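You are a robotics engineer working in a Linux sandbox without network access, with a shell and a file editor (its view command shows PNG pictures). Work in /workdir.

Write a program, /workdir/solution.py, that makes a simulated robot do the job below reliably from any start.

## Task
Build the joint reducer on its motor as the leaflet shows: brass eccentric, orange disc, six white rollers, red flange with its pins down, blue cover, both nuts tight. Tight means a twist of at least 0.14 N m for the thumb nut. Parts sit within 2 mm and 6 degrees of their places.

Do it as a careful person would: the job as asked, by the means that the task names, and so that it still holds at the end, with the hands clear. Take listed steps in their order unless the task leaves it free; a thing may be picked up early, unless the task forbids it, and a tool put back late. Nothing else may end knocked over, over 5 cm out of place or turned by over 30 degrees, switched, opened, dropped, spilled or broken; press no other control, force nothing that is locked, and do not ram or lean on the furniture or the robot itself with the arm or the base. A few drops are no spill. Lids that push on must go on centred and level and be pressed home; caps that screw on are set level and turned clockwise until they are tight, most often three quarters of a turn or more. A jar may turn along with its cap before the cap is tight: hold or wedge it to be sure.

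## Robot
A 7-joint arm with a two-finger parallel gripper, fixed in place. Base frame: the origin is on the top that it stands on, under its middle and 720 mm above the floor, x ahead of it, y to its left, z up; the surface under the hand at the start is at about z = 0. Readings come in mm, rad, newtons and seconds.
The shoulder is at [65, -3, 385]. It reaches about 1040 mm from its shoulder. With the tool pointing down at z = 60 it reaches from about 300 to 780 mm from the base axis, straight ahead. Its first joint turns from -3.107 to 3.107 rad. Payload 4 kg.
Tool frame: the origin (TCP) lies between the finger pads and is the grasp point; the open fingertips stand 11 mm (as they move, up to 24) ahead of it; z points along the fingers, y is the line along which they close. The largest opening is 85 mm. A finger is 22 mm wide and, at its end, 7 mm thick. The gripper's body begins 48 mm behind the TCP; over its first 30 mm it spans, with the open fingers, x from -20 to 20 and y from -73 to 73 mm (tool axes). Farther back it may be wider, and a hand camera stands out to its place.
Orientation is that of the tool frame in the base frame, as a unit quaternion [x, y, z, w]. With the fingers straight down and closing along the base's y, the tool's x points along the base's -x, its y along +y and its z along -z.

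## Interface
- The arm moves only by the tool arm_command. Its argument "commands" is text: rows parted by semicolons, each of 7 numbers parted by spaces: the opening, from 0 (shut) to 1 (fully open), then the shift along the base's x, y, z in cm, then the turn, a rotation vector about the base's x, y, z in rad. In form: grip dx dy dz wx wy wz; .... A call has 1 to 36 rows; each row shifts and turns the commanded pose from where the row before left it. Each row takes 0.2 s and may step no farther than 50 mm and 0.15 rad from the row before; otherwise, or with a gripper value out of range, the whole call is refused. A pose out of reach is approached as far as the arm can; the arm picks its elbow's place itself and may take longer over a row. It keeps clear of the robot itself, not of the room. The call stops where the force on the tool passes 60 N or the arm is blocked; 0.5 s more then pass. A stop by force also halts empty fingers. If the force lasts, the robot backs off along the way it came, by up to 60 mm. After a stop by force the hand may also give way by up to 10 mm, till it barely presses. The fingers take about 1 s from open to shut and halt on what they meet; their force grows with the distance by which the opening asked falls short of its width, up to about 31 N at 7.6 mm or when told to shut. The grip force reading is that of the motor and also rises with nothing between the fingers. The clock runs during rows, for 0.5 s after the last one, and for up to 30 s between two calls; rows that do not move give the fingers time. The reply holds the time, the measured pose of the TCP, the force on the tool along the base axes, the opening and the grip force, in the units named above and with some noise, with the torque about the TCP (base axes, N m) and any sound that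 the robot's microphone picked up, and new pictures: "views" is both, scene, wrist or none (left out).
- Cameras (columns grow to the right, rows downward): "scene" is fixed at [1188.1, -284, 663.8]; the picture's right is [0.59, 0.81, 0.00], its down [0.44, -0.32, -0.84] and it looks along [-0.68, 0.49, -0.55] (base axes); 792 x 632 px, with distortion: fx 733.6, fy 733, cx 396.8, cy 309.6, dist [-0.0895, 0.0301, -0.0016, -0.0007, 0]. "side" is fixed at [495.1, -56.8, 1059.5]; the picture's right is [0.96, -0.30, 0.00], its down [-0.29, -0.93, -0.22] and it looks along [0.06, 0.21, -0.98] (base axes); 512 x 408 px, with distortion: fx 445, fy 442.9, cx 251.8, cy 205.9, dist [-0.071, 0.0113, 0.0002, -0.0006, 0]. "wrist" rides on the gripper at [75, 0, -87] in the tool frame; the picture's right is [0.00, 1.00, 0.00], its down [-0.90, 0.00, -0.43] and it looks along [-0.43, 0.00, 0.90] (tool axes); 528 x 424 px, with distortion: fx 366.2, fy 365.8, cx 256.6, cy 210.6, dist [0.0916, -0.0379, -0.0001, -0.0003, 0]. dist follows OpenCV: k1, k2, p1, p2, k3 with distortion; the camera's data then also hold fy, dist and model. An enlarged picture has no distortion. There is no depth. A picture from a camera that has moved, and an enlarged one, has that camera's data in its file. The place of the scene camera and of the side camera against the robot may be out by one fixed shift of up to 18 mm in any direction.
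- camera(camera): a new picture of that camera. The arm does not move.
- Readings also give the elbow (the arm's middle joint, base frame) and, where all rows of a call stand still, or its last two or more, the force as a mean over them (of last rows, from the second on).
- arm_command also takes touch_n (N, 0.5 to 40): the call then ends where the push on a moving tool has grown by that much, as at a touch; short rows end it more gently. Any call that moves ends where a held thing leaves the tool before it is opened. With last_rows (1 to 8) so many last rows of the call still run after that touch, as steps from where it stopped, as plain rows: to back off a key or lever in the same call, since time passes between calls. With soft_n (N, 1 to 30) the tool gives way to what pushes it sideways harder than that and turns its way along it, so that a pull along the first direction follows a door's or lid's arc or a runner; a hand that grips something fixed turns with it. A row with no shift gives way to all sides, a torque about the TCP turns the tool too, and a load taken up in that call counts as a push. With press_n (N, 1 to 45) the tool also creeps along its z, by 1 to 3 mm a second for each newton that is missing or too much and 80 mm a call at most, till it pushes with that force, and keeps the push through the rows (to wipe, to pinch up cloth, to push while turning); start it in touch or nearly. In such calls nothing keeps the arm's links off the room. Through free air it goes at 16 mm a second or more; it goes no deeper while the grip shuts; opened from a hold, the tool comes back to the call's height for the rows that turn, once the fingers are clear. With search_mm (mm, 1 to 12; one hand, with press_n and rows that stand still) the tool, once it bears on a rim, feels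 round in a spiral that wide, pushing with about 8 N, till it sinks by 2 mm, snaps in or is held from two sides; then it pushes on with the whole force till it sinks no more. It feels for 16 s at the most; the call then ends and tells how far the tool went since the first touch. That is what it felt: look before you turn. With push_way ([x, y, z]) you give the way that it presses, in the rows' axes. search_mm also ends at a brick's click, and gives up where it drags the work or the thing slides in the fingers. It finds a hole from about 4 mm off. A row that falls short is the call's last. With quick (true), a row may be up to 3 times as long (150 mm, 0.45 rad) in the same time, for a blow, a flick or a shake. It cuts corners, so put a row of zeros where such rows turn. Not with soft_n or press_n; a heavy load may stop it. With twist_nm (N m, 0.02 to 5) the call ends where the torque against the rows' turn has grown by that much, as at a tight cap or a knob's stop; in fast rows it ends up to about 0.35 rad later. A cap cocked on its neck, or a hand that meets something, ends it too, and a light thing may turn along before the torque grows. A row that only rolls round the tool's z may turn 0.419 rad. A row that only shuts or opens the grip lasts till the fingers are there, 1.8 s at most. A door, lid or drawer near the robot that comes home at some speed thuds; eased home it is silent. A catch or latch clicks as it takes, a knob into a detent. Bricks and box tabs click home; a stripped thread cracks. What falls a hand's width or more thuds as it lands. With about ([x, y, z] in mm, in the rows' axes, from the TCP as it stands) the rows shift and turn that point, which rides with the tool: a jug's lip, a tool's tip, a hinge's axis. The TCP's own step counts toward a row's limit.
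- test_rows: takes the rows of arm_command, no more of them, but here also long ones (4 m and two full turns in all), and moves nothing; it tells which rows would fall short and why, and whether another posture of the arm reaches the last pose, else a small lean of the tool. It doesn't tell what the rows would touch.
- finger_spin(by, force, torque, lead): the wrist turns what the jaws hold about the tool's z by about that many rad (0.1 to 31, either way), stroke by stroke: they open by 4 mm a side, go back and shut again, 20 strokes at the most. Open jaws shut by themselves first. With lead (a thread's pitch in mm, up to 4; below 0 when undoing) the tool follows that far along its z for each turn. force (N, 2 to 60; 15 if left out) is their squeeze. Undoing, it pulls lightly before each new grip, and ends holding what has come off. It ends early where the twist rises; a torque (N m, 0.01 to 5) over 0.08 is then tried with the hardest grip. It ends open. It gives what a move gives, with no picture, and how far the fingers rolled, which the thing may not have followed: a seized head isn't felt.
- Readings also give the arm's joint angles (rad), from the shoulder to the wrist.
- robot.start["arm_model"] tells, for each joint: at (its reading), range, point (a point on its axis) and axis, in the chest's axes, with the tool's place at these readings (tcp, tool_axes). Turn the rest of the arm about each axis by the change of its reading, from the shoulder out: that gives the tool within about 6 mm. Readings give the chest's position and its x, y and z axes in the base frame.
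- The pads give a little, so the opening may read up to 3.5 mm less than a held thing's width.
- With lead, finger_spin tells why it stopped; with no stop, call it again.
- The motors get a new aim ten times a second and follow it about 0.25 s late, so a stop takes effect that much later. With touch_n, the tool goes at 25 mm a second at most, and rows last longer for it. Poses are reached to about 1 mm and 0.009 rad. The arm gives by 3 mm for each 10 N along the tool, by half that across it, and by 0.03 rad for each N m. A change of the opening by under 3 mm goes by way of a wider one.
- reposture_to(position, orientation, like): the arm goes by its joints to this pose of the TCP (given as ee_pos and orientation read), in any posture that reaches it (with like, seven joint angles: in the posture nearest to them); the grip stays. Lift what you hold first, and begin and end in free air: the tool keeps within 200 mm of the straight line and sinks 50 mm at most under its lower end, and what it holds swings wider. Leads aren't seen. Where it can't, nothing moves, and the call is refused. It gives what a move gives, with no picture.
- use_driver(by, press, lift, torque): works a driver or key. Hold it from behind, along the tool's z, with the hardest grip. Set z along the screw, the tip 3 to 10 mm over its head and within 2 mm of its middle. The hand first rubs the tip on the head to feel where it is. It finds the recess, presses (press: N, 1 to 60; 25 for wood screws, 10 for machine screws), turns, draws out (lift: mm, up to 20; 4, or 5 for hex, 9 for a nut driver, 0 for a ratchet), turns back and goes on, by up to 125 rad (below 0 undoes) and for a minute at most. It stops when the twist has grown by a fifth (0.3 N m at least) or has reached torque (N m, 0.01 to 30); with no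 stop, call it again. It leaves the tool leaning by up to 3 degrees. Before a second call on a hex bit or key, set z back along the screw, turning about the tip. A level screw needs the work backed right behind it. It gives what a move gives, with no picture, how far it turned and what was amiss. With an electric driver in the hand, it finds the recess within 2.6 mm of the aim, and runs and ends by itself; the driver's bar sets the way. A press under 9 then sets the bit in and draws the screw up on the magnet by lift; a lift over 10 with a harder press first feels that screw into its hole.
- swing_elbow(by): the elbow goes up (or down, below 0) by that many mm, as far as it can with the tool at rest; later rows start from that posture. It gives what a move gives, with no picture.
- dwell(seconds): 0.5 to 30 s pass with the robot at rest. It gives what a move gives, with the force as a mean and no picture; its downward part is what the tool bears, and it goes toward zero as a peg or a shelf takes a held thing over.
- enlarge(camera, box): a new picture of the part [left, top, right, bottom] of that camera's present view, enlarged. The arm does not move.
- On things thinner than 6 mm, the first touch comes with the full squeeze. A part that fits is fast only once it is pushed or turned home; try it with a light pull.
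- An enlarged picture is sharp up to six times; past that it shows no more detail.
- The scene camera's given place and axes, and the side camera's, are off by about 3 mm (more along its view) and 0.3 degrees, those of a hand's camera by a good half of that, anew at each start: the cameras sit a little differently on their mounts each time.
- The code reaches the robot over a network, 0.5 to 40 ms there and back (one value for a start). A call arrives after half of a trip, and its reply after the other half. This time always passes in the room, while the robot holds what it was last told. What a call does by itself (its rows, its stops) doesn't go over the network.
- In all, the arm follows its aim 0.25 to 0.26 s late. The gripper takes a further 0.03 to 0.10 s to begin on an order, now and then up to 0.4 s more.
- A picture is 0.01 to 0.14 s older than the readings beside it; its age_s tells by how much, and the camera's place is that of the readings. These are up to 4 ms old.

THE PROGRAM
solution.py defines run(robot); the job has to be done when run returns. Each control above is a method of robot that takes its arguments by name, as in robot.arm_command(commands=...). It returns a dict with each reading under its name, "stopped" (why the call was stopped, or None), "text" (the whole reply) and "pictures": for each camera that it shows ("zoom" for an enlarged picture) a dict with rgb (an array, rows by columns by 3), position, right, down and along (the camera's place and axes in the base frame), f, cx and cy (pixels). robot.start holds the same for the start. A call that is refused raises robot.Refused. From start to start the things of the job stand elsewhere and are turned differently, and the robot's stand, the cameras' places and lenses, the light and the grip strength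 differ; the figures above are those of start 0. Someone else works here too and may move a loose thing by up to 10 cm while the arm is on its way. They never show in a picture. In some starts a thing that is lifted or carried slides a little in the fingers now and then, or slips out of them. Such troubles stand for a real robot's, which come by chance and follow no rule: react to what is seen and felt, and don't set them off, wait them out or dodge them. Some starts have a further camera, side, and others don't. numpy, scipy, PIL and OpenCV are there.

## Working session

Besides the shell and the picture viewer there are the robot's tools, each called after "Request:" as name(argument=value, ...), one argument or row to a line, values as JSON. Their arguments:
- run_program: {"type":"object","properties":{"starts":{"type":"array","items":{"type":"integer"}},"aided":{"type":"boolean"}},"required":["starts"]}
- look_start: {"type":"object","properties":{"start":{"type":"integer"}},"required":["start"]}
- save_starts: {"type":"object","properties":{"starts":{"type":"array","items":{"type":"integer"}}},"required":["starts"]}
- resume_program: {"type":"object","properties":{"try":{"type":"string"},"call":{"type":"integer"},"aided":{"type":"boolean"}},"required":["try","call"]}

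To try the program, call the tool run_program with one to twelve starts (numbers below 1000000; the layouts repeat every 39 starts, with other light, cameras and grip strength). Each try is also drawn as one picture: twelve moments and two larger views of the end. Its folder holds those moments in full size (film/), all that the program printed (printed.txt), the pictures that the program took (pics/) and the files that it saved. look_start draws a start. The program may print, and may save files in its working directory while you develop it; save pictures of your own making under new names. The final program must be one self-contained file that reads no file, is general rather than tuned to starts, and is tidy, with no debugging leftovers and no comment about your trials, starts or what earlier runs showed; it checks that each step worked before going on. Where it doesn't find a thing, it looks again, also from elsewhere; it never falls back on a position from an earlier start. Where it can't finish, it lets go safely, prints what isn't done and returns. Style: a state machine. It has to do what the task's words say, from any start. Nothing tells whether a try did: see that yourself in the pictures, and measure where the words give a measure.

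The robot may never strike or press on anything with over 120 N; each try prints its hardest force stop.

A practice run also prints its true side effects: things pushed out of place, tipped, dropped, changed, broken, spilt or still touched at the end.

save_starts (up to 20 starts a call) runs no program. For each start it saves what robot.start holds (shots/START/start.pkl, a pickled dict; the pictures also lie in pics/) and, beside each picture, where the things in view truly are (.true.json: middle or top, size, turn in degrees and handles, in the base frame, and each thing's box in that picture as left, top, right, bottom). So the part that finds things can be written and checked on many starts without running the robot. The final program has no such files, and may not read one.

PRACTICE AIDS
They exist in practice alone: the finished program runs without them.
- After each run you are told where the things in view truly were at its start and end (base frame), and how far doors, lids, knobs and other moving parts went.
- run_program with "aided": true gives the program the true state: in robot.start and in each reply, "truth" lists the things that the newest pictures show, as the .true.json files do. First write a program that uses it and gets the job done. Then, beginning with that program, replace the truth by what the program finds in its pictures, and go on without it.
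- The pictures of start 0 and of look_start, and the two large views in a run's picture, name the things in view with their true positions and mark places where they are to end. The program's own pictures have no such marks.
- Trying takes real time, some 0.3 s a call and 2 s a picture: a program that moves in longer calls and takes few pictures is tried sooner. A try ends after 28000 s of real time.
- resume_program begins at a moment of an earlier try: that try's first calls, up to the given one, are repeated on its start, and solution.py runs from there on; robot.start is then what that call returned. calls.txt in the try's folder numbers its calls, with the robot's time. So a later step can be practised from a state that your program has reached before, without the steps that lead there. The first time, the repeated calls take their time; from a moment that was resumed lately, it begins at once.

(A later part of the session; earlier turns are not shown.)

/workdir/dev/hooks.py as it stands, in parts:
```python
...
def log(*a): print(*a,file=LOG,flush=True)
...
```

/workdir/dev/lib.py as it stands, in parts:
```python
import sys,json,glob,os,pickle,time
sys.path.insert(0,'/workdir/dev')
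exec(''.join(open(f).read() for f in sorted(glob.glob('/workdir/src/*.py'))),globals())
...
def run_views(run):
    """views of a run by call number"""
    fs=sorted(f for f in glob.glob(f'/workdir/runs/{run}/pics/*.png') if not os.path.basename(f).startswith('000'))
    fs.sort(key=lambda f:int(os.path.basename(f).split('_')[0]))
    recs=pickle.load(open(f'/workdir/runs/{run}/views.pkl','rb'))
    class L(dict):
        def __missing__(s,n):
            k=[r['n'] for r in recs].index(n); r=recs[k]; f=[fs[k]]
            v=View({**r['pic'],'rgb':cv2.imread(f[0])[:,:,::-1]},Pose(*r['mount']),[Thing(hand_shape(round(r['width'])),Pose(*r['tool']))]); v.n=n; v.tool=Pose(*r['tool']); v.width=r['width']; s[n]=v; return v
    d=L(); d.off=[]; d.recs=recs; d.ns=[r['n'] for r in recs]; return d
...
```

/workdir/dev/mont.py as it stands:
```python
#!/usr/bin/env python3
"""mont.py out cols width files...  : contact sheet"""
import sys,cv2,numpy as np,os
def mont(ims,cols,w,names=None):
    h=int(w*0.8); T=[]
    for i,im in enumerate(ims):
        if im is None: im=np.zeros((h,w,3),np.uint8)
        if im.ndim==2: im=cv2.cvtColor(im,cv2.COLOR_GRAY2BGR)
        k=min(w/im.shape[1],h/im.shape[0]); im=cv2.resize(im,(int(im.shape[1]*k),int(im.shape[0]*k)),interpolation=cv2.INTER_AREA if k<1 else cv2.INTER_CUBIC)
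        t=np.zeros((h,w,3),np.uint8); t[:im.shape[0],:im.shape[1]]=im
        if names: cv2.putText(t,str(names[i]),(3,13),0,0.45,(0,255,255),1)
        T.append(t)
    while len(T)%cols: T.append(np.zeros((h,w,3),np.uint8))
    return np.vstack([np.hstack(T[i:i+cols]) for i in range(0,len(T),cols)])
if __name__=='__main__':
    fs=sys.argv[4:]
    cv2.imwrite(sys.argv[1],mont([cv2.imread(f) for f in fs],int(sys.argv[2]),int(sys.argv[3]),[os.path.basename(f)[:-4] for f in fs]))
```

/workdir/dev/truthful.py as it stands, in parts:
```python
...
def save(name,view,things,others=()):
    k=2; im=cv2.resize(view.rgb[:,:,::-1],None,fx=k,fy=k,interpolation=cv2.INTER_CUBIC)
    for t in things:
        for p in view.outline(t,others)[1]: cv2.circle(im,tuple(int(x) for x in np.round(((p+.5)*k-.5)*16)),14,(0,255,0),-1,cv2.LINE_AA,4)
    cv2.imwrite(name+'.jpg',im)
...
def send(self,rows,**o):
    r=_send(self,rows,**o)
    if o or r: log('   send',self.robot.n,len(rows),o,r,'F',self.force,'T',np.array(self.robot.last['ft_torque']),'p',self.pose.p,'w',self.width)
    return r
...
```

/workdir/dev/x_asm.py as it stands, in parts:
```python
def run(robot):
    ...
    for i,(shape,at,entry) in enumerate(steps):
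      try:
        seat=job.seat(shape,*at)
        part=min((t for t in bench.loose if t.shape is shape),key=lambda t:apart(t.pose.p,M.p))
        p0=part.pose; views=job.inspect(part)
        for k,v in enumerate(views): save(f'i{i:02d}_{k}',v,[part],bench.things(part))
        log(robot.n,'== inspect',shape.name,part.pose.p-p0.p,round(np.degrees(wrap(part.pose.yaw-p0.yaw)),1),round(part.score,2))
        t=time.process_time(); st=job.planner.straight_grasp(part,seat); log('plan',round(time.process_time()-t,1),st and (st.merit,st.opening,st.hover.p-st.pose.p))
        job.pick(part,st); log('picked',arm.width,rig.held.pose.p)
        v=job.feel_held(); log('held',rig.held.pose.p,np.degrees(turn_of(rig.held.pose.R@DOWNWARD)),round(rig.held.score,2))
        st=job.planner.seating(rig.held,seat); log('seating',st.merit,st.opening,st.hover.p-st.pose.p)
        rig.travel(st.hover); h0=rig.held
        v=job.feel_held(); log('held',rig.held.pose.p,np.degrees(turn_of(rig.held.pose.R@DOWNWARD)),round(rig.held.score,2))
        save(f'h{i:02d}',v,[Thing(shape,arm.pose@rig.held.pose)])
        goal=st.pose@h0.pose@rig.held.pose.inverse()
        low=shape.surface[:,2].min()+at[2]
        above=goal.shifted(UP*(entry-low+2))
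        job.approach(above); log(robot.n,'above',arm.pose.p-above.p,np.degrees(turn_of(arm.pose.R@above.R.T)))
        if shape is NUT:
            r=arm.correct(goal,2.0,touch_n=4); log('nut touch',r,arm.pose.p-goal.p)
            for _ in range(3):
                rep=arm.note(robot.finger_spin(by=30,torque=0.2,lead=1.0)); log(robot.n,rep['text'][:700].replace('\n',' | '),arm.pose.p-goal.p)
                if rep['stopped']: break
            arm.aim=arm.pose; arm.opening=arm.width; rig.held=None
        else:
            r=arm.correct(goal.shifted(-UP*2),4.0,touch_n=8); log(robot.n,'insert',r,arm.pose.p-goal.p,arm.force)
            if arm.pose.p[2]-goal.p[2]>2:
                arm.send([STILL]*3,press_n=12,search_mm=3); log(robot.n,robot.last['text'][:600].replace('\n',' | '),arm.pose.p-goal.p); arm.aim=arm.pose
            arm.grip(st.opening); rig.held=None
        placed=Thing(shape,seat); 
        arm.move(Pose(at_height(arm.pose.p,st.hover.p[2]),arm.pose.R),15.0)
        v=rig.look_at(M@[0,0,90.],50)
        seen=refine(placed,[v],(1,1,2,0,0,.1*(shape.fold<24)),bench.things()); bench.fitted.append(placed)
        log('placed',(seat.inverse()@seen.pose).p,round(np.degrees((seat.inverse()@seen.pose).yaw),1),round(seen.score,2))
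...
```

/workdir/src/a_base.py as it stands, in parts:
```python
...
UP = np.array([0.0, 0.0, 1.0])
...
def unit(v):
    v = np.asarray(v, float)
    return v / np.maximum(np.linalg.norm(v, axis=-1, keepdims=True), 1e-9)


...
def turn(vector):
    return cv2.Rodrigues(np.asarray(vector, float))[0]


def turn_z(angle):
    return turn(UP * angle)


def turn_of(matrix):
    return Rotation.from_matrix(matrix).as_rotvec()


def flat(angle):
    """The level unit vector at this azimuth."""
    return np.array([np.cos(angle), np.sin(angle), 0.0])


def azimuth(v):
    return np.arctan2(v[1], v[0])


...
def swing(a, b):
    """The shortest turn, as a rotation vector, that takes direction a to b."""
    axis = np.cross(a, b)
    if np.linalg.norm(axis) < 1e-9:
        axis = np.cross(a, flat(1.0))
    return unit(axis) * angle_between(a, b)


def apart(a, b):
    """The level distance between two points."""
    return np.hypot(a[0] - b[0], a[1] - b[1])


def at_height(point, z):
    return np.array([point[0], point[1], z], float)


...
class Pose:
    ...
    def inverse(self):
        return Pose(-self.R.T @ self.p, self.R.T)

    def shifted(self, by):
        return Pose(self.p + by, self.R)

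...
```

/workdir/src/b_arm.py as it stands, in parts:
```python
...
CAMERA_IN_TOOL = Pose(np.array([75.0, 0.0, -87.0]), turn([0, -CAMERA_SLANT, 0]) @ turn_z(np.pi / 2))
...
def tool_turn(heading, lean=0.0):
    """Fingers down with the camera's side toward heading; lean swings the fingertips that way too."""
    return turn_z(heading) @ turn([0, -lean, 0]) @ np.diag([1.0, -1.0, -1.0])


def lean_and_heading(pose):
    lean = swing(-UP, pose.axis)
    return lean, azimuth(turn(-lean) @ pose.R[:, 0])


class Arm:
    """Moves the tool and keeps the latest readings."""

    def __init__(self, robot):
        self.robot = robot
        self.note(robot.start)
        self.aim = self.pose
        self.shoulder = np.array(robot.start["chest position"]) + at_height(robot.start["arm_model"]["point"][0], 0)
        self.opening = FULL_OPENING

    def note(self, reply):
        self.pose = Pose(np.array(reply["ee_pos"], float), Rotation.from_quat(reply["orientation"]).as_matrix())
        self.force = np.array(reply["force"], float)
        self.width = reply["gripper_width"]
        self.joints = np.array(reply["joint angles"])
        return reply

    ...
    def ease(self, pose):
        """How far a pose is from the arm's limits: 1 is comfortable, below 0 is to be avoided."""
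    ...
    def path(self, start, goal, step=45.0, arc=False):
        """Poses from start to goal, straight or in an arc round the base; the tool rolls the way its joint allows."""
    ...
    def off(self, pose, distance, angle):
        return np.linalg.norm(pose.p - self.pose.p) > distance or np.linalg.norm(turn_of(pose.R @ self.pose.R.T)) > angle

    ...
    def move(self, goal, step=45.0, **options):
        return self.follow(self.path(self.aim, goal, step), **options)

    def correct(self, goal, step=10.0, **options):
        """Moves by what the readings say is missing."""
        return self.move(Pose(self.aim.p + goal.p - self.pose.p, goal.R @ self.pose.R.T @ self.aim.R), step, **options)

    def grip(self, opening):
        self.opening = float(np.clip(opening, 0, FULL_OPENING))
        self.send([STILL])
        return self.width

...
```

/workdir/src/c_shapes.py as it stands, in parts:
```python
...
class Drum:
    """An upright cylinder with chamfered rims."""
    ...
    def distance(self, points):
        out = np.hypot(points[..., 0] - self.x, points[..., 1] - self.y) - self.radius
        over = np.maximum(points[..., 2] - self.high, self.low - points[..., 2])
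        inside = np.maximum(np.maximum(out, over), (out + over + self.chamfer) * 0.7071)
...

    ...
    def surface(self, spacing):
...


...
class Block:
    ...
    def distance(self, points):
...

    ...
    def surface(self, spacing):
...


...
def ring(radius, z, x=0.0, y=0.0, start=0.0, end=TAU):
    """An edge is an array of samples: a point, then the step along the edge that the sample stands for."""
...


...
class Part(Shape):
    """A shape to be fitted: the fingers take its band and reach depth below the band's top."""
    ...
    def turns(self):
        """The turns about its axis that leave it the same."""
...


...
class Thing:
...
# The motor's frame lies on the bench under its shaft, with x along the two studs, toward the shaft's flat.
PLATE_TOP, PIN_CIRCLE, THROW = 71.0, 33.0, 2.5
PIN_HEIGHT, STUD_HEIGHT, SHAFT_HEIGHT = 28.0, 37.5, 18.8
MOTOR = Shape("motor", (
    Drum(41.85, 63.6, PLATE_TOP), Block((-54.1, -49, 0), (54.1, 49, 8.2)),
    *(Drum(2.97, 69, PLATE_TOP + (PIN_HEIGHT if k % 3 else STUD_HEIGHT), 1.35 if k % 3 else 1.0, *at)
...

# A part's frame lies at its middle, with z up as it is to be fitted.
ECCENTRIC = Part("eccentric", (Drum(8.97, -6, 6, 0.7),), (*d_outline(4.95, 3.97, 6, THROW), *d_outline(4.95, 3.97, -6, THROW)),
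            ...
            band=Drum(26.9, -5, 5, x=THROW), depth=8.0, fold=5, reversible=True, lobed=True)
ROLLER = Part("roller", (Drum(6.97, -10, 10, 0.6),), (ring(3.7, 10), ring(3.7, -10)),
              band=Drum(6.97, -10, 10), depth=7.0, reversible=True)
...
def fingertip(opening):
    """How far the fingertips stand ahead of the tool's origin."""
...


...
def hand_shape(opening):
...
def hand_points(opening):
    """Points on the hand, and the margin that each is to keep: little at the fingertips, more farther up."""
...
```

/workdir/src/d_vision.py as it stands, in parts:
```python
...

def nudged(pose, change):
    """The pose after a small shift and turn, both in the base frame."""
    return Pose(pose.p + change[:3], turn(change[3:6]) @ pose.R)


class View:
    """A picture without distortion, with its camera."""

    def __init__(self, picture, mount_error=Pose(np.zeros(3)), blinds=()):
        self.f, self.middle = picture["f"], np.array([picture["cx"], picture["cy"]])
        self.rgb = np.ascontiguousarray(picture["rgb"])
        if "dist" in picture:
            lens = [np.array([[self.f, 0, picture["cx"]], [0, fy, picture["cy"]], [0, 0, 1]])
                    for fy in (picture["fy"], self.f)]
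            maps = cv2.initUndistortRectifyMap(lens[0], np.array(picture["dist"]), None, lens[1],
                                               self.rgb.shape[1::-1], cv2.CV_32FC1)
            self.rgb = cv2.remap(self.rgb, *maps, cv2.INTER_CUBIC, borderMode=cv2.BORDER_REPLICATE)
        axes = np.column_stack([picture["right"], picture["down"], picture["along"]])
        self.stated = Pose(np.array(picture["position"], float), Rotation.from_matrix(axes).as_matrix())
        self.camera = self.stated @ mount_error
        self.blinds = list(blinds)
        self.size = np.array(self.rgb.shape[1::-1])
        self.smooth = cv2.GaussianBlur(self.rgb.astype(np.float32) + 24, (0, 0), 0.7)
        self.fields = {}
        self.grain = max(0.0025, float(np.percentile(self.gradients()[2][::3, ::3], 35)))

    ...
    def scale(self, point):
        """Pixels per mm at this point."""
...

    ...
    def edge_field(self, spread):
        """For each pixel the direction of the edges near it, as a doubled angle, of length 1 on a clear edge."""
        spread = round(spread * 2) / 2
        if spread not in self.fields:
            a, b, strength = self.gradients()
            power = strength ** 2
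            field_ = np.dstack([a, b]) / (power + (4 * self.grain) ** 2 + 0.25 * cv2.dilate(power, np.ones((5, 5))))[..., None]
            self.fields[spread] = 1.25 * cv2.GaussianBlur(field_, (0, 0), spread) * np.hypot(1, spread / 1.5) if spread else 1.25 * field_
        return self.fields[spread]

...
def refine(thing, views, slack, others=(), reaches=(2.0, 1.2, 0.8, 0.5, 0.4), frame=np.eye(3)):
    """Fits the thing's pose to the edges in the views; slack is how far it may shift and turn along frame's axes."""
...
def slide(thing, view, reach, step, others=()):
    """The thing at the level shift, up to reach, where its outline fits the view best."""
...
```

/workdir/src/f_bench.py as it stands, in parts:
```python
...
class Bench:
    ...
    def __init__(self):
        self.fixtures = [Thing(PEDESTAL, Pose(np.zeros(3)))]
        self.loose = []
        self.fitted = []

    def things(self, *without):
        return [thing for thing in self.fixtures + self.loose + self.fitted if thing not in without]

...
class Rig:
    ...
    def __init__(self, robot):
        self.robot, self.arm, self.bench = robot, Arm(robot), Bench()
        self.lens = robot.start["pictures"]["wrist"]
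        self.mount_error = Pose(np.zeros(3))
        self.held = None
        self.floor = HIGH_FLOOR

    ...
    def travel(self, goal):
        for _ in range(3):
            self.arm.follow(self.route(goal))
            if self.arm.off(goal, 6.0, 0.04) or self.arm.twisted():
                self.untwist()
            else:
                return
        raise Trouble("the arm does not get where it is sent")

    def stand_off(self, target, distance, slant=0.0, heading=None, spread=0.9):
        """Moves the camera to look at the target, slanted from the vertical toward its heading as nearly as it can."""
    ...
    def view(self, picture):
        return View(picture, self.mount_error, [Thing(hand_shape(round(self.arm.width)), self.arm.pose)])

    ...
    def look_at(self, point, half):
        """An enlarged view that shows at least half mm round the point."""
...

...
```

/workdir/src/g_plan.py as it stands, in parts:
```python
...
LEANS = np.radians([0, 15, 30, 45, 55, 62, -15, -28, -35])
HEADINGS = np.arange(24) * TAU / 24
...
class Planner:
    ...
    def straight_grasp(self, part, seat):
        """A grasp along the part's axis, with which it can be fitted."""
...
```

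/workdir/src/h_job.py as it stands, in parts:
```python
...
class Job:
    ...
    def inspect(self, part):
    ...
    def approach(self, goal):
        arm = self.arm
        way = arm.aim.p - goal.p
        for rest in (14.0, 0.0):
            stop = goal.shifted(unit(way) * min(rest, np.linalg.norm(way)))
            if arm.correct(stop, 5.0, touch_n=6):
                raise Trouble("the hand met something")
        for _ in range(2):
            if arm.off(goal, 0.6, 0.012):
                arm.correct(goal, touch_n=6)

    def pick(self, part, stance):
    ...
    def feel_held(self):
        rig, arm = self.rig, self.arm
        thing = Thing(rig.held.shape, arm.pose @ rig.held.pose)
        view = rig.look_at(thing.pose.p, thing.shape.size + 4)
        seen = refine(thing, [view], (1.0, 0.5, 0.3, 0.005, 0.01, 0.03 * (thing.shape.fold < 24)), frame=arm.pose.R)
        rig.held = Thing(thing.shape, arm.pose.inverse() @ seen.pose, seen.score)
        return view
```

View /workdir/my/a.png

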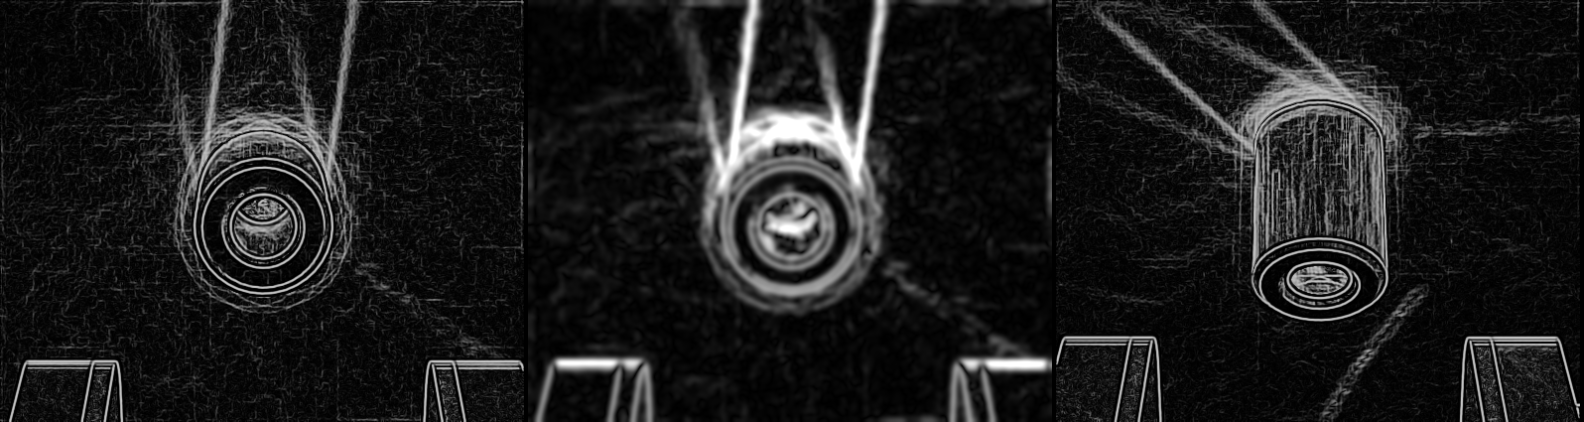

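```bash
cd /workdir && cat runs/013_start29/log.txt
```

```text
travel [ 0.1 -0.9  0.4] [ 0.2 -0.7  0.2] [ 0.2 -0.7  0.3] [ 0.2 -0.7  0.2] [ 0.2 -0.7  0.2] [ 0.2 -0.7  0.2] [ 0.2 -0.7  0.2]
(0, 0, -40)5 [-1.2  0.8  1.1] [-0.9  0.7  1.5] [-0.9  0.7  1.5] [-0.9  0.7  1.5] [-0.9  0.7  1.5] [-0.9  0.7  1.5] [-0.9  0.7  1.5]
(0, 0, -14)5 [ 0.1 -0.5  1.5] [ 0.  -0.4  1.8] [ 0.  -0.5  1.7] [ 0.  -0.5  1.8] [ 0.  -0.4  1.8] [ 0.  -0.4  1.8] [ 0.  -0.5  1.8]
(1, 0, 0)5 [0.  0.4 1.9] [0.  0.3 1.9] [0.  0.3 1.9] [0.  0.3 1.9] [0.  0.3 1.9] [0.  0.3 1.9] [0.  0.3 1.9]
(1, 0, 0)5 [-0.4  0.4  1.9] [-0.4  0.3  1.9] [-0.4  0.3  1.9] [-0.4  0.3  1.9] [-0.4  0.3  1.9] [-0.4  0.3  1.9] [-0.4  0.3  1.9]
(0, 1, 0)5 [-0.7  0.4  1.5] [-0.7  0.3  1.6] [-0.7  0.3  1.6] [-0.7  0.3  1.6] [-0.7  0.3  1.6] [-0.7  0.3  1.6] [-0.7  0.3  1.6]
(0, 1, 0)5 [-0.1  0.9  0.6] [-0.1  0.7  0.8] [-0.2  0.7  0.7] [-0.1  0.7  0.7] [-0.2  0.7  0.7] [-0.2  0.7  0.7] [-0.2  0.7  0.7]
(0, -1, 0)5 [-0.5 -0.   0.6] [-0.6  0.1  0.7] [-0.5  0.1  0.7] [-0.6  0.1  0.7] [-0.6  0.1  0.7] [-0.5  0.1  0.7] [-0.6  0.1  0.7]
(0, 0, -2)5 [-0.4  0.2  1.3] [-0.3  0.2  1.4] [-0.3  0.2  1.4] [-0.3  0.2  1.4] [-0.3  0.2  1.4] [-0.3  0.1  1.4] [-0.3  0.2  1.4]
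(0, 0, -2)5 [ 0.1 -0.1  0.8] [ 0.  -0.1  0.7] [ 0.  -0.1  0.7] [ 0.  -0.1  0.7] [ 0.  -0.1  0.7] [ 0.  -0.1  0.7] [ 0.  -0.1  0.7]
(0, 0, -10)2 [-0.7 -0.1  0.8] [-0.6 -0.1  1.2] [-0.6 -0.1  1.1] [-0.6 -0.1  1.1] [-0.6 -0.1  1.1] [-0.6 -0.1  1.1] [-0.6 -0.1  1.1]
(0, 0, -10)2 [0.7 0.9 0.9] [0.6 0.8 1.1] [0.6 0.8 1.1] [0.6 0.8 1.1] [0.6 0.8 1.1] [0.6 0.8 1.1] [0.6 0.8 1.1]
(0, 0, 80)45 [-0.9  0.2  2.6] [-0.8  0.2  2.2] [-0.8  0.2  2.3] [-0.8  0.2  2.3] [-0.8  0.2  2.3] [-0.8  0.2  2.3] [-0.8  0.2  2.3]
(0, 100, 0)45 [-0.3  0.3  3.4] [-0.2  0.2  3.4] [-0.3  0.2  3.3] [-0.3  0.2  3.4] [-0.2  0.2  3.4] [-0.2  0.2  3.4] [-0.3  0.2  3.4]
(0, 0, -40)10 [-0.5 -1.5  2. ] [-0.4 -1.4  2.5] [-0.4 -1.3  2.4] [-0.4 -1.4  2.4] [-0.4 -1.4  2.5] [-0.4 -1.4  2.5] [-0.4 -1.4  2.5]
(0, 0, -20)2 [-0.5 -0.4  0.6] [-0.5 -0.3  0.8] [-0.5 -0.3  0.8] [-0.5 -0.3  0.8] [-0.5 -0.3  0.8] [-0.5 -0.4  0.8] [-0.5 -0.3  0.8]
```

```bash
cd /workdir && python3 - <<'E'
import sys; sys.path.insert(0,'/workdir/dev')
from lib import *
for run in ['012_start29','012_start34','011_start3','011_start24']:
  R=pickle.load(open(f'/workdir/runs/{run}/views.pkl','rb')); D=[]
  for r in R:
    p=r['pic']; cam=Pose(np.array(p['position']),np.column_stack([p['right'],p['down'],p['along']]))
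    t=cam@CAMERA_IN_TOOL.inverse(); T=Pose(*r['tool'])
    D.append([*(t.p-T.p),*np.degrees(turn_of(t.R@T.R.T))])
  D=np.array(D); print(run,D.mean(0),D.std(0))
  s=pickle.load(open(f'/workdir/shots/{run.split("start")[1]}/start.pkl','rb')); p=s['pictures']['wrist']
  cam=Pose(np.array(p['position']),np.column_stack([p['right'],p['down'],p['along']])); t=cam@CAMERA_IN_TOOL.inverse()
  T=Pose(np.array(s['ee_pos']),Rotation.from_quat(s['orientation']).as_matrix())
  print('   start',t.p-T.p,np.degrees(turn_of(t.R@T.R.T)), 'mount',R[-1]['mount'][0],np.degrees(turn_of(R[-1]['mount'][1])), s['orientation'],repr(p['right'].tolist()),p['position'].tolist())
  if run=='012_start29': print(D[:22])
E
```

```text
012_start29 [ 0.57 -0.73  0.3   0.06  0.02  0.04] [0.26 0.29 0.19 0.06 0.05 0.07]
   start [ 0.59 -0.48  0.49] [0.04 0.01 0.05] mount [-0.69  1.03 -2.19] [ 0.18  0.19 -0.03] [0.0, 1.0, 0.0, 0.0] [-0.0008, 1.0, 0.0007] [452.4, -133.7, 403.4]
[[ 0.11 -0.54  0.53  0.05  0.01  0.05]
 [-0.25 -0.69  0.53  0.1   0.   -0.05]
 [ 0.65 -0.57  0.42  0.07  0.05 -0.02]
 [ 0.66 -0.31  0.66  0.08 -0.08 -0.06]
 [ 0.75 -0.51  0.3  -0.    0.08  0.01]
 [ 0.88 -0.66  0.2  -0.    0.08 -0.19]
 [ 0.8  -1.09  0.44 -0.02 -0.03  0.11]
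 [ 1.11 -1.56  0.2   0.03 -0.04  0.04]
 [ 0.51 -1.02 -0.22  0.06  0.12  0.11]
 [ 0.51 -0.75  0.18  0.06  0.04 -0.01]
 [ 0.47 -0.72  0.48  0.09  0.01  0.12]
 [ 0.82 -0.76 -0.01  0.04  0.02  0.04]
 [ 0.58 -0.61  0.06  0.09  0.06  0.03]
 [ 1.   -0.88  0.16  0.09 -0.01  0.03]
 [ 0.62 -0.74  0.21  0.06  0.05 -0.05]
 [ 0.61 -0.85  0.36 -0.01 -0.01  0.1 ]
 [ 0.31 -0.24 -0.05  0.18  0.02 -0.02]
 [ 0.56 -0.47  0.16  0.03  0.04  0.01]
 [ 0.39 -1.26  0.36  0.1   0.06  0.1 ]
 [ 0.59 -0.49  0.41  0.03  0.03  0.02]
 [ 0.28 -0.61  0.3   0.11 -0.04  0.08]
 [ 0.67 -0.98  0.43  0.01  0.1   0.1 ]]
012_start34 [ 0.1  -0.94  0.26  0.13 -0.    0.05] [0.26 0.17 0.2  0.04 0.05 0.08]
   start [-0.22 -1.07  0.19] [0.11 0.01 0.04] mount [ 1.55 -1.23 -0.53] [-0.1   0.1  -0.02] [0.0, 1.0, 0.0, 0.0] [-0.0008, 1.0, 0.0019] [377.5, 80.6, 481.7]
011_start3 [ 0.97 -0.4   0.43 -0.06 -0.04 -0.02] [0.18 0.27 0.2  0.06 0.06 0.09]
   start [ 0.84 -0.61  0.31] [-0.05  0.03 -0.07] mount [ 0.63 -0.01  0.81] [ 0.08 -0.12  0.16] [-0.001, 1.0, 0.0, 0.001] [-0.0008, 1.0, -0.0009] [461.7, -84.9, 446.2]
011_start24 [-0.8   0.12  0.12  0.01 -0.02  0.02] [0.24 0.2  0.34 0.05 0.09 0.08]
   start [-0.72  0.21  0.26] [ 0.02 -0.05 -0.02] mount [0.04 0.18 2.97] [-0.03  0.18  0.05] [0.0, 1.0, 0.0, 0.0] [0.0004, 1.0, 0.0004] [179.5, -382.2, 440.8]
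```

```bash
cd /workdir && cat dev/dimfit.py dev/t_dim_motor3.py; python3 - <<'E'
s=open('src/b_arm.py').read()
s=s.replace('''        self.robot = robot
        self.note(robot.start)
''','''        self.robot = robot
        self.bias = np.zeros(6)
        self.note(robot.start)
        true = stated_camera(robot.start["pictures"]["wrist"]) @ CAMERA_IN_TOOL.inverse()
        self.bias = np.concatenate([true.p - self.pose.p, turn_of(true.R @ self.pose.R.T)])
        self.note(robot.start)
''')
s=s.replace('''        self.pose = Pose(np.array(reply["ee_pos"], float), Rotation.from_quat(reply["orientation"]).as_matrix())
''','''        read = Pose(np.array(reply["ee_pos"], float), Rotation.from_quat(reply["orientation"]).as_matrix())
        self.pose = nudged(read, self.bias)
''')
s=s.replace('''    """Moves the tool and keeps the latest readings."""''','''    """Moves the tool and keeps the latest readings, brought in line with the places given for the hand camera."""''')
s=s.replace('''class Arm:''','''def stated_camera(picture):
    axes = np.column_stack([picture["right"], picture["down"], picture["along"]])
    return Pose(np.array(picture["position"], float), Rotation.from_matrix(axes).as_matrix())


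class Arm:''')
open('src/b_arm.py','w').write(s)
s=open('src/d_vision.py').read()
a=s.index('def nudged'); b=s.index('class View')
nud=s[a:b]; s=s[:a]+s[b:]
s=s.replace('''        axes = np.column_stack([picture["right"], picture["down"], picture["along"]])
        self.stated = Pose(np.array(picture["position"], float), Rotation.from_matrix(axes).as_matrix())
''','''        self.stated = stated_camera(picture)
''')
s=s.replace('''            power = strength ** 2
            field_ = np.dstack([a, b]) / (power + (4 * self.grain) ** 2 + 0.25 * cv2.dilate(power, np.ones((5, 5))))[..., None]
''','''            power = cv2.morphologyEx(strength, cv2.MORPH_TOPHAT, np.ones((9, 9))) ** 2
            clear = power / (power + (4 * self.grain) ** 2 + 0.25 * cv2.dilate(power, np.ones((5, 5))))
            field_ = np.dstack([a, b]) * (clear / (strength ** 2 + 1e-12))[..., None]
''')
open('src/d_vision.py','w').write(s)
s=open('src/a_base.py').read().rstrip('\n')+'\n\n\n'+nud.rstrip('\n')+'\n'
open('src/a_base.py','w').write(s)
s=open('src/c_shapes.py').read()
s=s.replace('THROW = 71.0,','THROW = 72.0,').replace('Drum(41.85, 63.6, PLATE_TOP)','Drum(41.85, 64.3, PLATE_TOP)')
s=s.replace('(ring(3.7, 10), ring(3.7, -10))','tuple(ring(radius, end * z) for radius, z in ((3.8, 10), (3.2, 9.4)) for end in (-1, 1))')
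s=s.replace('ROLLER = Part("roller", (Drum(6.97, -10, 10, 0.6),), tuple','ROLLER = Part("roller", (Drum(6.97, -10, 10, 0.6),), tuple')
open('src/c_shapes.py','w').write(s)
s=open('src/f_bench.py').read()
s=s.replace('''        return View(picture, self.mount_error, [Thing(hand_shape(round(self.arm.width)), self.arm.pose)])''','''        tool = stated_camera(picture) @ CAMERA_IN_TOOL.inverse()
        return View(picture, self.mount_error, [Thing(hand_shape(round(self.arm.width)), tool)])''')
open('src/f_bench.py','w').write(s)
E
cat src/a_base.py | tail -12
python3 - <<'E'
import sys; sys.path.insert(0,'/workdir/dev')
from lib import *
V=run_views('012_start29'); ns=V.ns[-2:]; print(ns)
for c in ([329,-198,10],):
    t=Thing(ROLLER,Pose(np.array(c,float)))
    for n in ns:
        s=slide(t,V[n],5,.7); print(n,s.pose.p,s.score, V[n].grain, V[n].scale(t.pose.p))
        s=refine(t,[V[n]],(2,2,0,0,0,0)); print(n,s.pose.p,s.score)
E
```

```text
from lib import *
def dimfit(make,d0,free,groups,pslack,mslack=(2,2,2,.004,.004,.004),reaches=(2,1.5,1,.7,.5,.4,.4,.3,.3)):
    """groups: list of (pose,[views]); returns dims, poses"""
    nd=len(free); slack=np.concatenate([[3.]*nd]+[np.concatenate([pslack,mslack])]*len(groups)); ch=np.zeros(len(slack))
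    dims=lambda c:{**d0,**{k:d0[k]+c[i] for i,k in enumerate(free)}}
    cams=[[v.camera for v in vs] for _,vs in groups]
    for reach in reaches:
        M=[]; sh=make(dims(ch))
        for g,(pose,vs) in enumerate(groups):
            c=ch[nd+12*g:][:12]; th=Thing(sh,nudged(pose,c))
            for v,cam in zip(vs,cams[g]):
                v.camera=cam@Pose(c[6:9],turn(c[9:])); eye=th.pose.inverse()@v.camera.p
                E=sh.edges(eye); pts,px,n,w=v.outline(th)
                idx=np.array([np.abs(E[:,:3]-p).sum(1).argmin() for p in pts]); sc=v.scale(th.pose.p+UP*0)
                o,s=v.nearest_edges(px,n,max(1.5,reach*sc)); M.append((g,v,cam,eye,idx,len(E),px+o[:,None]*n,n/sc,w*s,E))
        def misses(c_):
            sh=make(dims(c_)); r=[]
            for g,v,cam,eye,idx,ne,found,n,w,E0 in M:
                c=c_[nd+12*g:][:12]; E=sh.edges(eye) if np.any(c_[:nd]!=ch[:nd]) else E0
                if len(E)!=ne: E=E0
                r.append(((v.project(nudged(groups[g][0],c)@E[idx,:3],cam@Pose(c[6:9],turn(c[9:])))-found)*n).sum(1))
            return np.concatenate(r),np.concatenate([m[8] for m in M])
        ch=solve(misses,slack,ch,.3*reach)
    sh=make(dims(ch)); T=[]
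    for g,(pose,vs) in enumerate(groups):
        c=ch[nd+12*g:][:12]
        for v,cam in zip(vs,cams[g]): v.camera=cam@Pose(c[6:9],turn(c[9:]))
        T.append(rated(Thing(sh,nudged(pose,c)),vs))
    print({k:round(float(v),2) for k,v in dims(ch).items()})
    return dims(ch),T
from t_dim_motor import *
D0.update(zt=69.3+6.7,hb=14.7,rp=41,pc=32.2,hp=27.4,hs=36.6,cp=1.4,cs=.9,hsh=18.3,csh=1.,hbo=3,tp=7.5)
sh=motor(D0); G=[]; names=[]
for r,(p,R) in pickle.load(open('my/mot.pkl','rb')).items():
    vs=[View(pic(f'runs/{r}/m{k}')) for k in range(5 if r[2]=='4' else 4)]
    P=[refine(slide(Thing(sh,Pose(p-UP*6.7,R)),v,10,1.),[v],[5,5,5,0,0,.1],reaches=(3,2,1.2,.8,.5)).pose for v in vs]
    pts=np.array([[40,0,85],[-20,35,85],[-20,-35,85],[0,0,10.]])
    def res(x):
        return np.concatenate([((v.project(nudged(Pose(at_height(p,0),R),x)@pts,v.stated@Pose(x[6:9],turn(x[9:])))-v.project(q@pts))).ravel() for v,q in zip(vs,P)]+[x[2:5]*1e3,x[6:9]/2,x[9:]/.003])
    s=optimize.least_squares(res,np.zeros(12),x_scale=[1,1,1,.01,.01,.01,1,1,1,.003,.003,.003]); x=s.x
    for v in vs: v.camera=v.stated@Pose(x[6:9],turn(x[9:]))
    print(r,x[6:9],x[9:]*1e3,s.fun[:-9].std())
    G.append((nudged(Pose(at_height(p,0),R),x),vs)); names.append(r)
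d,T=dimfit(motor,D0,[k for k in D0],G,[5,5,0,0,0,.1],mslack=(3,3,3,.006,.006,.006),reaches=(1.5,1,.7,.5,.4,.3,.3))
cal={}
for r,t,(_,vs) in zip(names,T,G):
    e=vs[0].stated.inverse()@vs[0].camera; print(r,t.pose.p,round(np.degrees(t.pose.yaw),2),round(t.score,2),e.p,turn_of(e.R)*1e3); cal[r]=(t.pose.p,t.pose.R,e.p,e.R)
pickle.dump(cal,open('my/cal.pkl','wb'))
def top(v,t,z):
    g=np.linspace(-7,7,200); X,Y=np.meshgrid(g,-g[20:180]); return sample(v.rgb[:,:,::-1].copy(),v.project(t.pose@np.dstack([X,Y,0*X+z])))
sheet([top(vs[0],t,d['zt']+d['hsh']) for t,(_,vs) in zip(T,G)],6,260,names)
        return self.R[:, 2]

    @property
    def yaw(self):
        """The turn about the vertical that is left once the z axis is swung to the vertical."""
        vertical = UP if self.axis[2] >= 0 else -UP
        return azimuth(turn(swing(self.axis, vertical)) @ self.R[:, 0])


def nudged(pose, change):
    """The pose after a small shift and turn, both in the base frame."""
    return Pose(pose.p + change[:3], turn(change[3:6]) @ pose.R)
[103, 105]
103 [ 329.7 -198.7   10. ] 0.660918929904753 0.0025 9.440544018238542
103 [ 329.11 -198.89   10.  ] 0.5666377609031681
105 [ 329.7 -198.7   10. ] 0.6261513719887495 0.0025 9.448999590802254
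105 [ 329.6  -198.45   10.  ] 0.5510426808013613
```

```bash
cd /workdir && cat >> src/g_plan.py <<'E'

    def slanted_grasps(self, part):
        """Grasps with a level closing line, as (tool pose, width, length of the part's contact with a pad, lean)."""
        shape, pose, band = part.shape, part.pose, part.shape.band
        length = np.linspace((0, 0, band.low), (0, 0, band.high), 21)
        if shape.lobed:
            ways = [((pose @ spin).yaw, pose @ spin @ (length + (LOBE_CONTACT, 0, 0)), 2 * band.radius) for spin in shape.turns()]
        else:
            headings = HEADINGS[:12] if abs(pose.axis[2]) > 0.98 else [azimuth(pose.axis)]
            ways = [(heading, pose @ length, 2 * band.radius) for heading in headings]
        if abs(pose.axis[2]) < 0.35 and shape.size < 20:
            ways.append((azimuth(pose.axis) + np.pi / 2, pose.p + np.linspace(-3 * UP, 3 * UP, 21), np.ptp(shape.surface[:, 2])))
        for (heading, contact, width), back, lean in product(ways, (0, np.pi), LEANS):
            centre, tip = Pose(contact[10], tool_turn(heading + back, lean)), fingertip(width)
            if self.arm.ease(centre.shifted(-centre.axis * (tip - 6))) < 0.05:
                continue
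            for across, deep in product((0, -3, 3, -6, 6, -9, 9), (-1, 1, 3, 4.5, 6, 8, 11, 14)):
                tool = centre @ Pose(np.array([across, 0, deep - tip]))
                local = tool.inverse() @ contact
                touching = np.mean((abs(local[:, 0]) < 10) & (local[:, 2] < tip - 1)) * np.linalg.norm(contact[-1] - contact[0])
                if touching >= 4.5:
                    yield tool, width, touching, lean

    @staticmethod
    def rests(part, tool):
        """How the part may be set down from this grasp, as (further handlings it then needs, its pose over the origin)."""
        axis, ahead = part.pose.axis, np.cross(tool.R[:, 1], UP)
        if abs(axis @ tool.R[:, 1]) > 0.8:
            aims = [(1, unit(at_height(axis, 0)))]
        else:
            aims = [(0, UP), (0, -UP)] if part.shape.reversible else [(0, UP)] + [(1, ahead), (1, -ahead)] * int(axis[2] < -0.2)
        for handlings, aim in aims:
            turned = turn(swing(axis, aim)) @ part.pose.R
            yield handlings, Pose(UP * -(part.shape.surface @ turned[2]).min(), turned)

    def regrasp(self, part, spots):
        """A grasp that gets the part to a free spot, upright if it can, with the stance and the part's pose there."""
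        options = []
        for tool, width, touching, lean in self.slanted_grasps(part):
            for handlings, rest in self.rests(part, tool):
                there = rest @ part.pose.inverse() @ tool
                last_lean = np.arctan2(there.R[2, 0], -there.R[2, 2])
                if -0.62 < last_lean < 1.1:
                    off_centre = abs((tool.inverse() @ part.pose.p)[0])
                    cost = 3 * handlings + 0.4 * (abs(lean) + abs(last_lean)) - 0.25 * min(touching, 9) + 0.02 * off_centre
                    options.append((cost, tool, width, rest, there))
        chosen, least = None, np.inf
        for cost, tool, width, rest, there in sorted(options, key=lambda option: option[0]):
            if cost - 1.45 >= least:
                break
            points, margins = hand_points(round(width + 3))
            spare = min(((there @ points)[:, 2] - margins).min(), part.distance(tool @ points, 5.0).min() + 0.5)
            stance = spare > 1.2 and self.stance(tool, width, part)
            if stance and cost - stance.merit < least - 0.05:
                setting = self.setting(Thing(part.shape, tool.inverse() @ part.pose), width, rest, spots)
                if setting:
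                    chosen, least = (stance, *setting), cost - stance.merit
        return chosen

    def setting(self, held, width, rest, spots):
        """The stance, and the part's pose, with which a held part is set down in its rest on the first spot that suits."""
        for spot in spots:
            places = [Pose(spot, turn_z(heading)) @ rest for heading in HEADINGS]
            eases = [self.arm.ease(place @ held.pose.inverse()) for place in places]
            for k in np.argsort(eases)[::-1]:
                tool = places[k] @ held.pose.inverse()
                stance = eases[k] > 0.35 and self.stance(tool, width, Thing(held.shape, places[k]), True)
                if stance and self.rig.room(tool, stance.opening, floor=-50) > 6:
                    return stance, places[k]
        return None

    def free_spots(self, part):
        """Places within easy reach, among the things and so on the bench, where the part has room; the nearest first."""
        bench, arm = self.rig.bench, self.arm
        outline = cv2.convexHull(np.float32([thing.pose.p[:2] for thing in bench.things()] + bench.seen))
        spots = []
        for radius, bearing in product(range(420, 661, 30), arm.bearing(part.pose.p) + np.arange(-1.8, 1.81, 0.06)):
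            spot = at_height(arm.shoulder + radius * flat(bearing), 0)
            if cv2.pointPolygonTest(outline, spot[:2].tolist(), True) > 0:
                room = min(thing.distance(spot + np.outer((5, 40, 80), UP), 150.0).min() for thing in bench.things(part))
                if room > part.shape.size + 22:
                    spots.append((0.2 * apart(spot, part.pose.p) + 0.2 * abs(radius - 520) - min(room - part.shape.size, 60), spot))
        return [spot for _, spot in sorted(spots, key=lambda option: option[0])]
E
python3 - <<'E'
s=open('/workdir/src/c_shapes.py').read()
s=s.replace("# A part's frame lies","LOBE_CONTACT = 8.6\n\n# A part's frame lies")
open('/workdir/src/c_shapes.py','w').write(s)
s=open('/workdir/src/f_bench.py').read()
s=s.replace("        self.fitted = []\n","        self.fitted = []\n        self.seen = []\n")
open('/workdir/src/f_bench.py','w').write(s)
s=open('/workdir/src/h_job.py').read()
s=s.replace('''        for _ in range(2):
            if arm.off(goal, 0.6, 0.012):
                arm.correct(goal, touch_n=6)
''','''        for _ in range(3):
            if apart(arm.pose.p, goal.p) > 0.5 or arm.off(goal, 1.0, 0.012):
                arm.correct(goal, touch_n=6)
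''')
s=s.replace('''        thing = Thing(rig.held.shape, arm.pose @ rig.held.pose)
        view = rig.look_at(thing.pose.p, thing.shape.size + 4)
        seen = refine(thing, [view], (1.0, 0.5, 0.3, 0.005, 0.01, 0.03 * (thing.shape.fold < 24)), frame=arm.pose.R)
        rig.held = Thing(thing.shape, arm.pose.inverse() @ seen.pose, seen.score)
''','''        view = rig.look_at(arm.pose @ rig.held.pose.p, rig.held.shape.size + 4)
        tool = view.blinds[0].pose
        thing = Thing(rig.held.shape, tool @ rig.held.pose)
        seen = refine(thing, [view], (1.0, 0.5, 0.3, 0.005, 0.01, 0.03 * (thing.shape.fold < 24)), frame=tool.R)
        rig.held = Thing(thing.shape, tool.inverse() @ seen.pose, seen.score)
''')
open('/workdir/src/h_job.py','w').write(s)
s=open('/workdir/dev/x_asm.py').read()
s=s.replace('''        job.pick(part,st); log''','''        if not st:
            t=time.process_time(); spots=job.planner.free_spots(part); st,put,place=job.planner.regrasp(part,spots)
            log('regrasp',round(time.process_time()-t,1),len(spots),np.degrees(np.linalg.norm(lean_and_heading(st.pose)[0])),st.merit,place.p,(st.pose.inverse()@part.pose).p)
            job.pick(part,st); log('picked',arm.width,rig.held.pose.p)
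            v=job.feel_held(); log('held',rig.held.pose.p,round(rig.held.score,2)); save(f'r{i:02d}',v,[Thing(shape,v.blinds[0].pose@rig.held.pose)])
            rig.travel(put.hover); goal=place@rig.held.pose.inverse()
            job.approach(goal.shifted(UP*3)); r=arm.correct(goal.shifted(-UP*3),2.0,touch_n=3); log('set',r,arm.pose.p-goal.p)
            arm.grip(put.opening); rig.held=None; arm.move(put.hover,15.0)
            part.pose=place; bench.loose.append(part); job.inspect(part); log('again',part.pose.p-place.p,part.score)
            st=job.planner.straight_grasp(part,seat)
        job.pick(part,st); log''')
s=s.replace("[Thing(shape,arm.pose@rig.held.pose)]","[Thing(shape,v.blinds[0].pose@rig.held.pose)]")
s=s.replace("    steps=[","""    bench.seen=[t.pose.p[:2] for t in bench.loose]
    for sl,hd in ((-0.95,0.9),(-0.95,-0.9),(0,0)):
        rig.stand_off(M@[0,0,110.],175,sl,arm.bearing(M.p)+hd); v=rig.look_at(M@[0,0,70.],75); log('motorview',robot.n)
    steps=[""")
open('/workdir/dev/x_asm.py','w').write(s)
s=open('/workdir/dev/truthful.py').read()
s=s.replace("    if o or r: log('   send',self.robot.n,len(rows),o,r,","    if r or 'press_n' in o: log('   send',self.robot.n,len(rows),o,r and r[:60],")
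open('/workdir/dev/truthful.py','w').write(s)
E
sed -i "s/log(robot.n,'insert',r,/log(robot.n,'insert',bool(r),/; s/log('nut touch',r,/log('nut touch',bool(r),/; s/log('set',r,/log('set',bool(r),/" dev/x_asm.py
python3 dev/build.py dev/hooks.py dev/truthful.py dev/x_asm.py
```

```text
(no output)
```

Request:
run_program(
  starts=[34,29,21],
  aided=true,
)

```text
start 34: the program ran to its end; ended at 1005 s after 379 calls; force stops 0; side effects: none; picture: runs/014_start34/film.png
truly, at the start (base frame, mm): brass eccentric middle [417.0, 317.0, 6.0], turned 152.0 degrees; lobed disc middle [299.0, 133.0, 22.0], turned -83.0 degrees; ring roller middle [241.0, 453.0, 19.0], turned 54.0 degrees; ring roller middle [232.0, 560.0, 10.0], turned -69.0 degrees; ring roller middle [324.0, 403.0, 19.0], turned 164.0 degrees; ring roller middle [51.0, 275.0, 10.0], turned -132.0 degrees; ring roller middle [157.0, 312.0, 10.0], turned 146.0 degrees; ring roller middle [359.0, 207.0, 10.0], turned -70.0 degrees; output flange middle [409.0, 111.0, 20.0], turned -73.0 degrees; reducer cover middle [362.0, -37.0, 9.0], turned 143.0 degrees; thumb nut middle [380.0, 263.0, 13.0], turned 137.0 degrees; thumb nut middle [259.0, 509.0, 22.0], turned 76.0 degrees; reducer leaflet middle [571.0, 308.0, 133.0], turned -90.0 degrees; disc holder middle [267.0, 136.0, 11.0], turned -98.0 degrees
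truly, at the end (base frame, mm): brass eccentric middle [255.0, 272.0, 78.0], turned -87.0 degrees; lobed disc middle [257.0, 273.0, 77.0], turned -162.0 degrees; ring roller middle [255.0, 242.0, 82.0], turned -74.0 degrees; ring roller middle [284.0, 291.0, 82.0], turned -89.0 degrees; ring roller middle [227.0, 258.0, 82.0], turned -74.0 degrees; ring roller middle [283.0, 258.0, 82.0], turned 90.0 degrees; ring roller middle [255.0, 308.0, 82.0], turned -2.0 degrees; ring roller middle [226.0, 292.0, 82.0], turned 15.0 degrees; output flange middle [255.0, 275.0, 95.0], turned 55.0 degrees; reducer cover middle [255.0, 275.0, 101.0], turned -31.0 degrees; thumb nut middle [255.0, 308.0, 111.0], turned 81.0 degrees; thumb nut middle [255.0, 242.0, 111.0], turned -174.0 degrees; disc holder middle [267.0, 136.0, 11.0], turned -98.0 degrees; peg holder middle [306.0, 454.0, 8.0], turned -95.0 degrees; reducer leaflet middle [571.0, 308.0, 133.0], turned -90.0 degrees; power connector middle [240.0, 605.0, 11.0], turned -95.0 degrees

start 29: the program ran to its end; ended at 953 s after 367 calls; force stops 0; side effects: none; picture: runs/014_start29/film.png
truly, at the start (base frame, mm): brass eccentric middle [473.0, -4.0, 6.0], turned -115.0 degrees; lobed disc middle [551.0, -222.0, 22.0], turned -14.0 degrees; ring roller middle [580.0, 26.0, 10.0], turned 50.0 degrees; ring roller middle [440.0, 69.0, 19.0], turned 6.0 degrees; ring roller middle [564.0, -45.0, 10.0], turned -180.0 degrees; ring roller middle [329.0, -198.0, 10.0], turned 98.0 degrees; ring roller middle [602.0, -130.0, 10.0], turned -101.0 degrees; ring roller middle [442.0, 157.0, 19.0], turned -46.0 degrees; output flange middle [401.0, -216.0, 20.0], turned 37.0 degrees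; reducer cover middle [790.0, -234.0, 9.0], turned -173.0 degrees; thumb nut middle [326.0, -1.0, 13.0], turned -34.0 degrees; thumb nut middle [397.0, -117.0, 13.0], turned -151.0 degrees; disc holder middle [538.0, -250.0, 11.0], turned -29.0 degrees; reducer leaflet middle [709.0, 94.0, 133.0], turned -45.0 degrees; peg holder middle [422.0, 84.0, 8.0], turned -61.0 degrees
truly, at the end (base frame, mm): brass eccentric middle [483.0, -122.0, 78.0], turned -43.0 degrees; lobed disc middle [481.0, -121.0, 77.0], turned -44.0 degrees; ring roller middle [504.0, -143.0, 82.0], turned -47.0 degrees; ring roller middle [513.0, -112.0, 82.0], turned -150.0 degrees; ring roller middle [472.0, -152.0, 82.0], turned 76.0 degrees; ring roller middle [449.0, -129.0, 82.0], turned -149.0 degrees; ring roller middle [489.0, -89.0, 82.0], turned -44.0 degrees; output flange middle [481.0, -120.0, 95.0], turned -115.0 degrees; reducer cover middle [481.0, -120.0, 101.0], turned -105.0 degrees; thumb nut middle [504.0, -144.0, 111.0], turned -83.0 degrees; thumb nut middle [457.0, -97.0, 111.0], turned -114.0 degrees; disc holder middle [538.0, -251.0, 11.0], turned -29.0 degrees; peg holder middle [422.0, 84.0, 8.0], turned -61.0 degrees; reducer leaflet middle [709.0, 94.0, 133.0], turned -45.0 degrees; power connector middle [237.0, 102.0, 11.0], turned -50.0 degrees; plug-in relay middle [251.0, 187.0, 17.0], turned -39.0 degrees

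start 21: the program ran to its end; ended at 455 s after 291 calls; force stops 0; side effects: none; picture: runs/014_start21/film.png
truly, at the start (base frame, mm): brass eccentric middle [539.0, 109.0, 6.0], turned 33.0 degrees; lobed disc middle [643.0, 260.0, 22.0], turned 1.0 degrees; ring roller middle [212.0, 230.0, 10.0], turned 66.0 degrees; ring roller middle [417.0, 310.0, 10.0], turned 144.0 degrees; ring roller middle [382.0, 103.0, 10.0], turned -44.0 degrees; ring roller middle [455.0, 314.0, 10.0], turned -164.0 degrees; ring roller middle [348.0, 36.0, 10.0], turned 170.0 degrees; ring roller middle [457.0, 281.0, 10.0], turned -177.0 degrees; output flange middle [527.0, 310.0, 20.0], turned 101.0 degrees; reducer cover middle [761.0, 380.0, 9.0], turned -61.0 degrees; thumb nut middle [458.0, 359.0, 13.0], turned 16.0 degrees; thumb nut middle [604.0, 353.0, 13.0], turned 124.0 degrees; reducer leaflet middle [453.0, 506.0, 133.0], turned -5.0 degrees; peg holder middle [310.0, 215.0, 8.0], turned 0.0 degrees; plug-in relay middle [95.0, 260.0, 17.0], turned 6.0 degrees; power connector middle [145.0, 190.0, 11.0], turned -5.0 degrees
truly, at the end (base frame, mm): brass eccentric middle [477.0, 205.0, 78.0], turned 2.0 degrees; lobed disc middle [475.0, 205.0, 77.0], turned 1.0 degrees; ring roller middle [459.0, 234.0, 82.0], turned 1.0 degrees; ring roller middle [492.0, 176.0, 82.0], turned 13.0 degrees; ring roller middle [508.0, 205.0, 82.0], turned -14.0 degrees; ring roller middle [459.0, 177.0, 82.0], turned -180.0 degrees; ring roller middle [491.0, 234.0, 82.0], turned -133.0 degrees; ring roller middle [442.0, 205.0, 82.0], turned 179.0 degrees; output flange middle [475.0, 205.0, 95.0], turned 146.0 degrees; reducer cover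 middle [761.0, 380.0, 9.0], turned -61.0 degrees; thumb nut middle [458.0, 359.0, 13.0], turned 16.0 degrees; thumb nut middle [604.0, 353.0, 13.0], turned 124.0 degrees; disc holder middle [637.0, 229.0, 11.0], turned -14.0 degrees; reducer leaflet middle [453.0, 506.0, 133.0], turned -5.0 degrees
failed at 9
```

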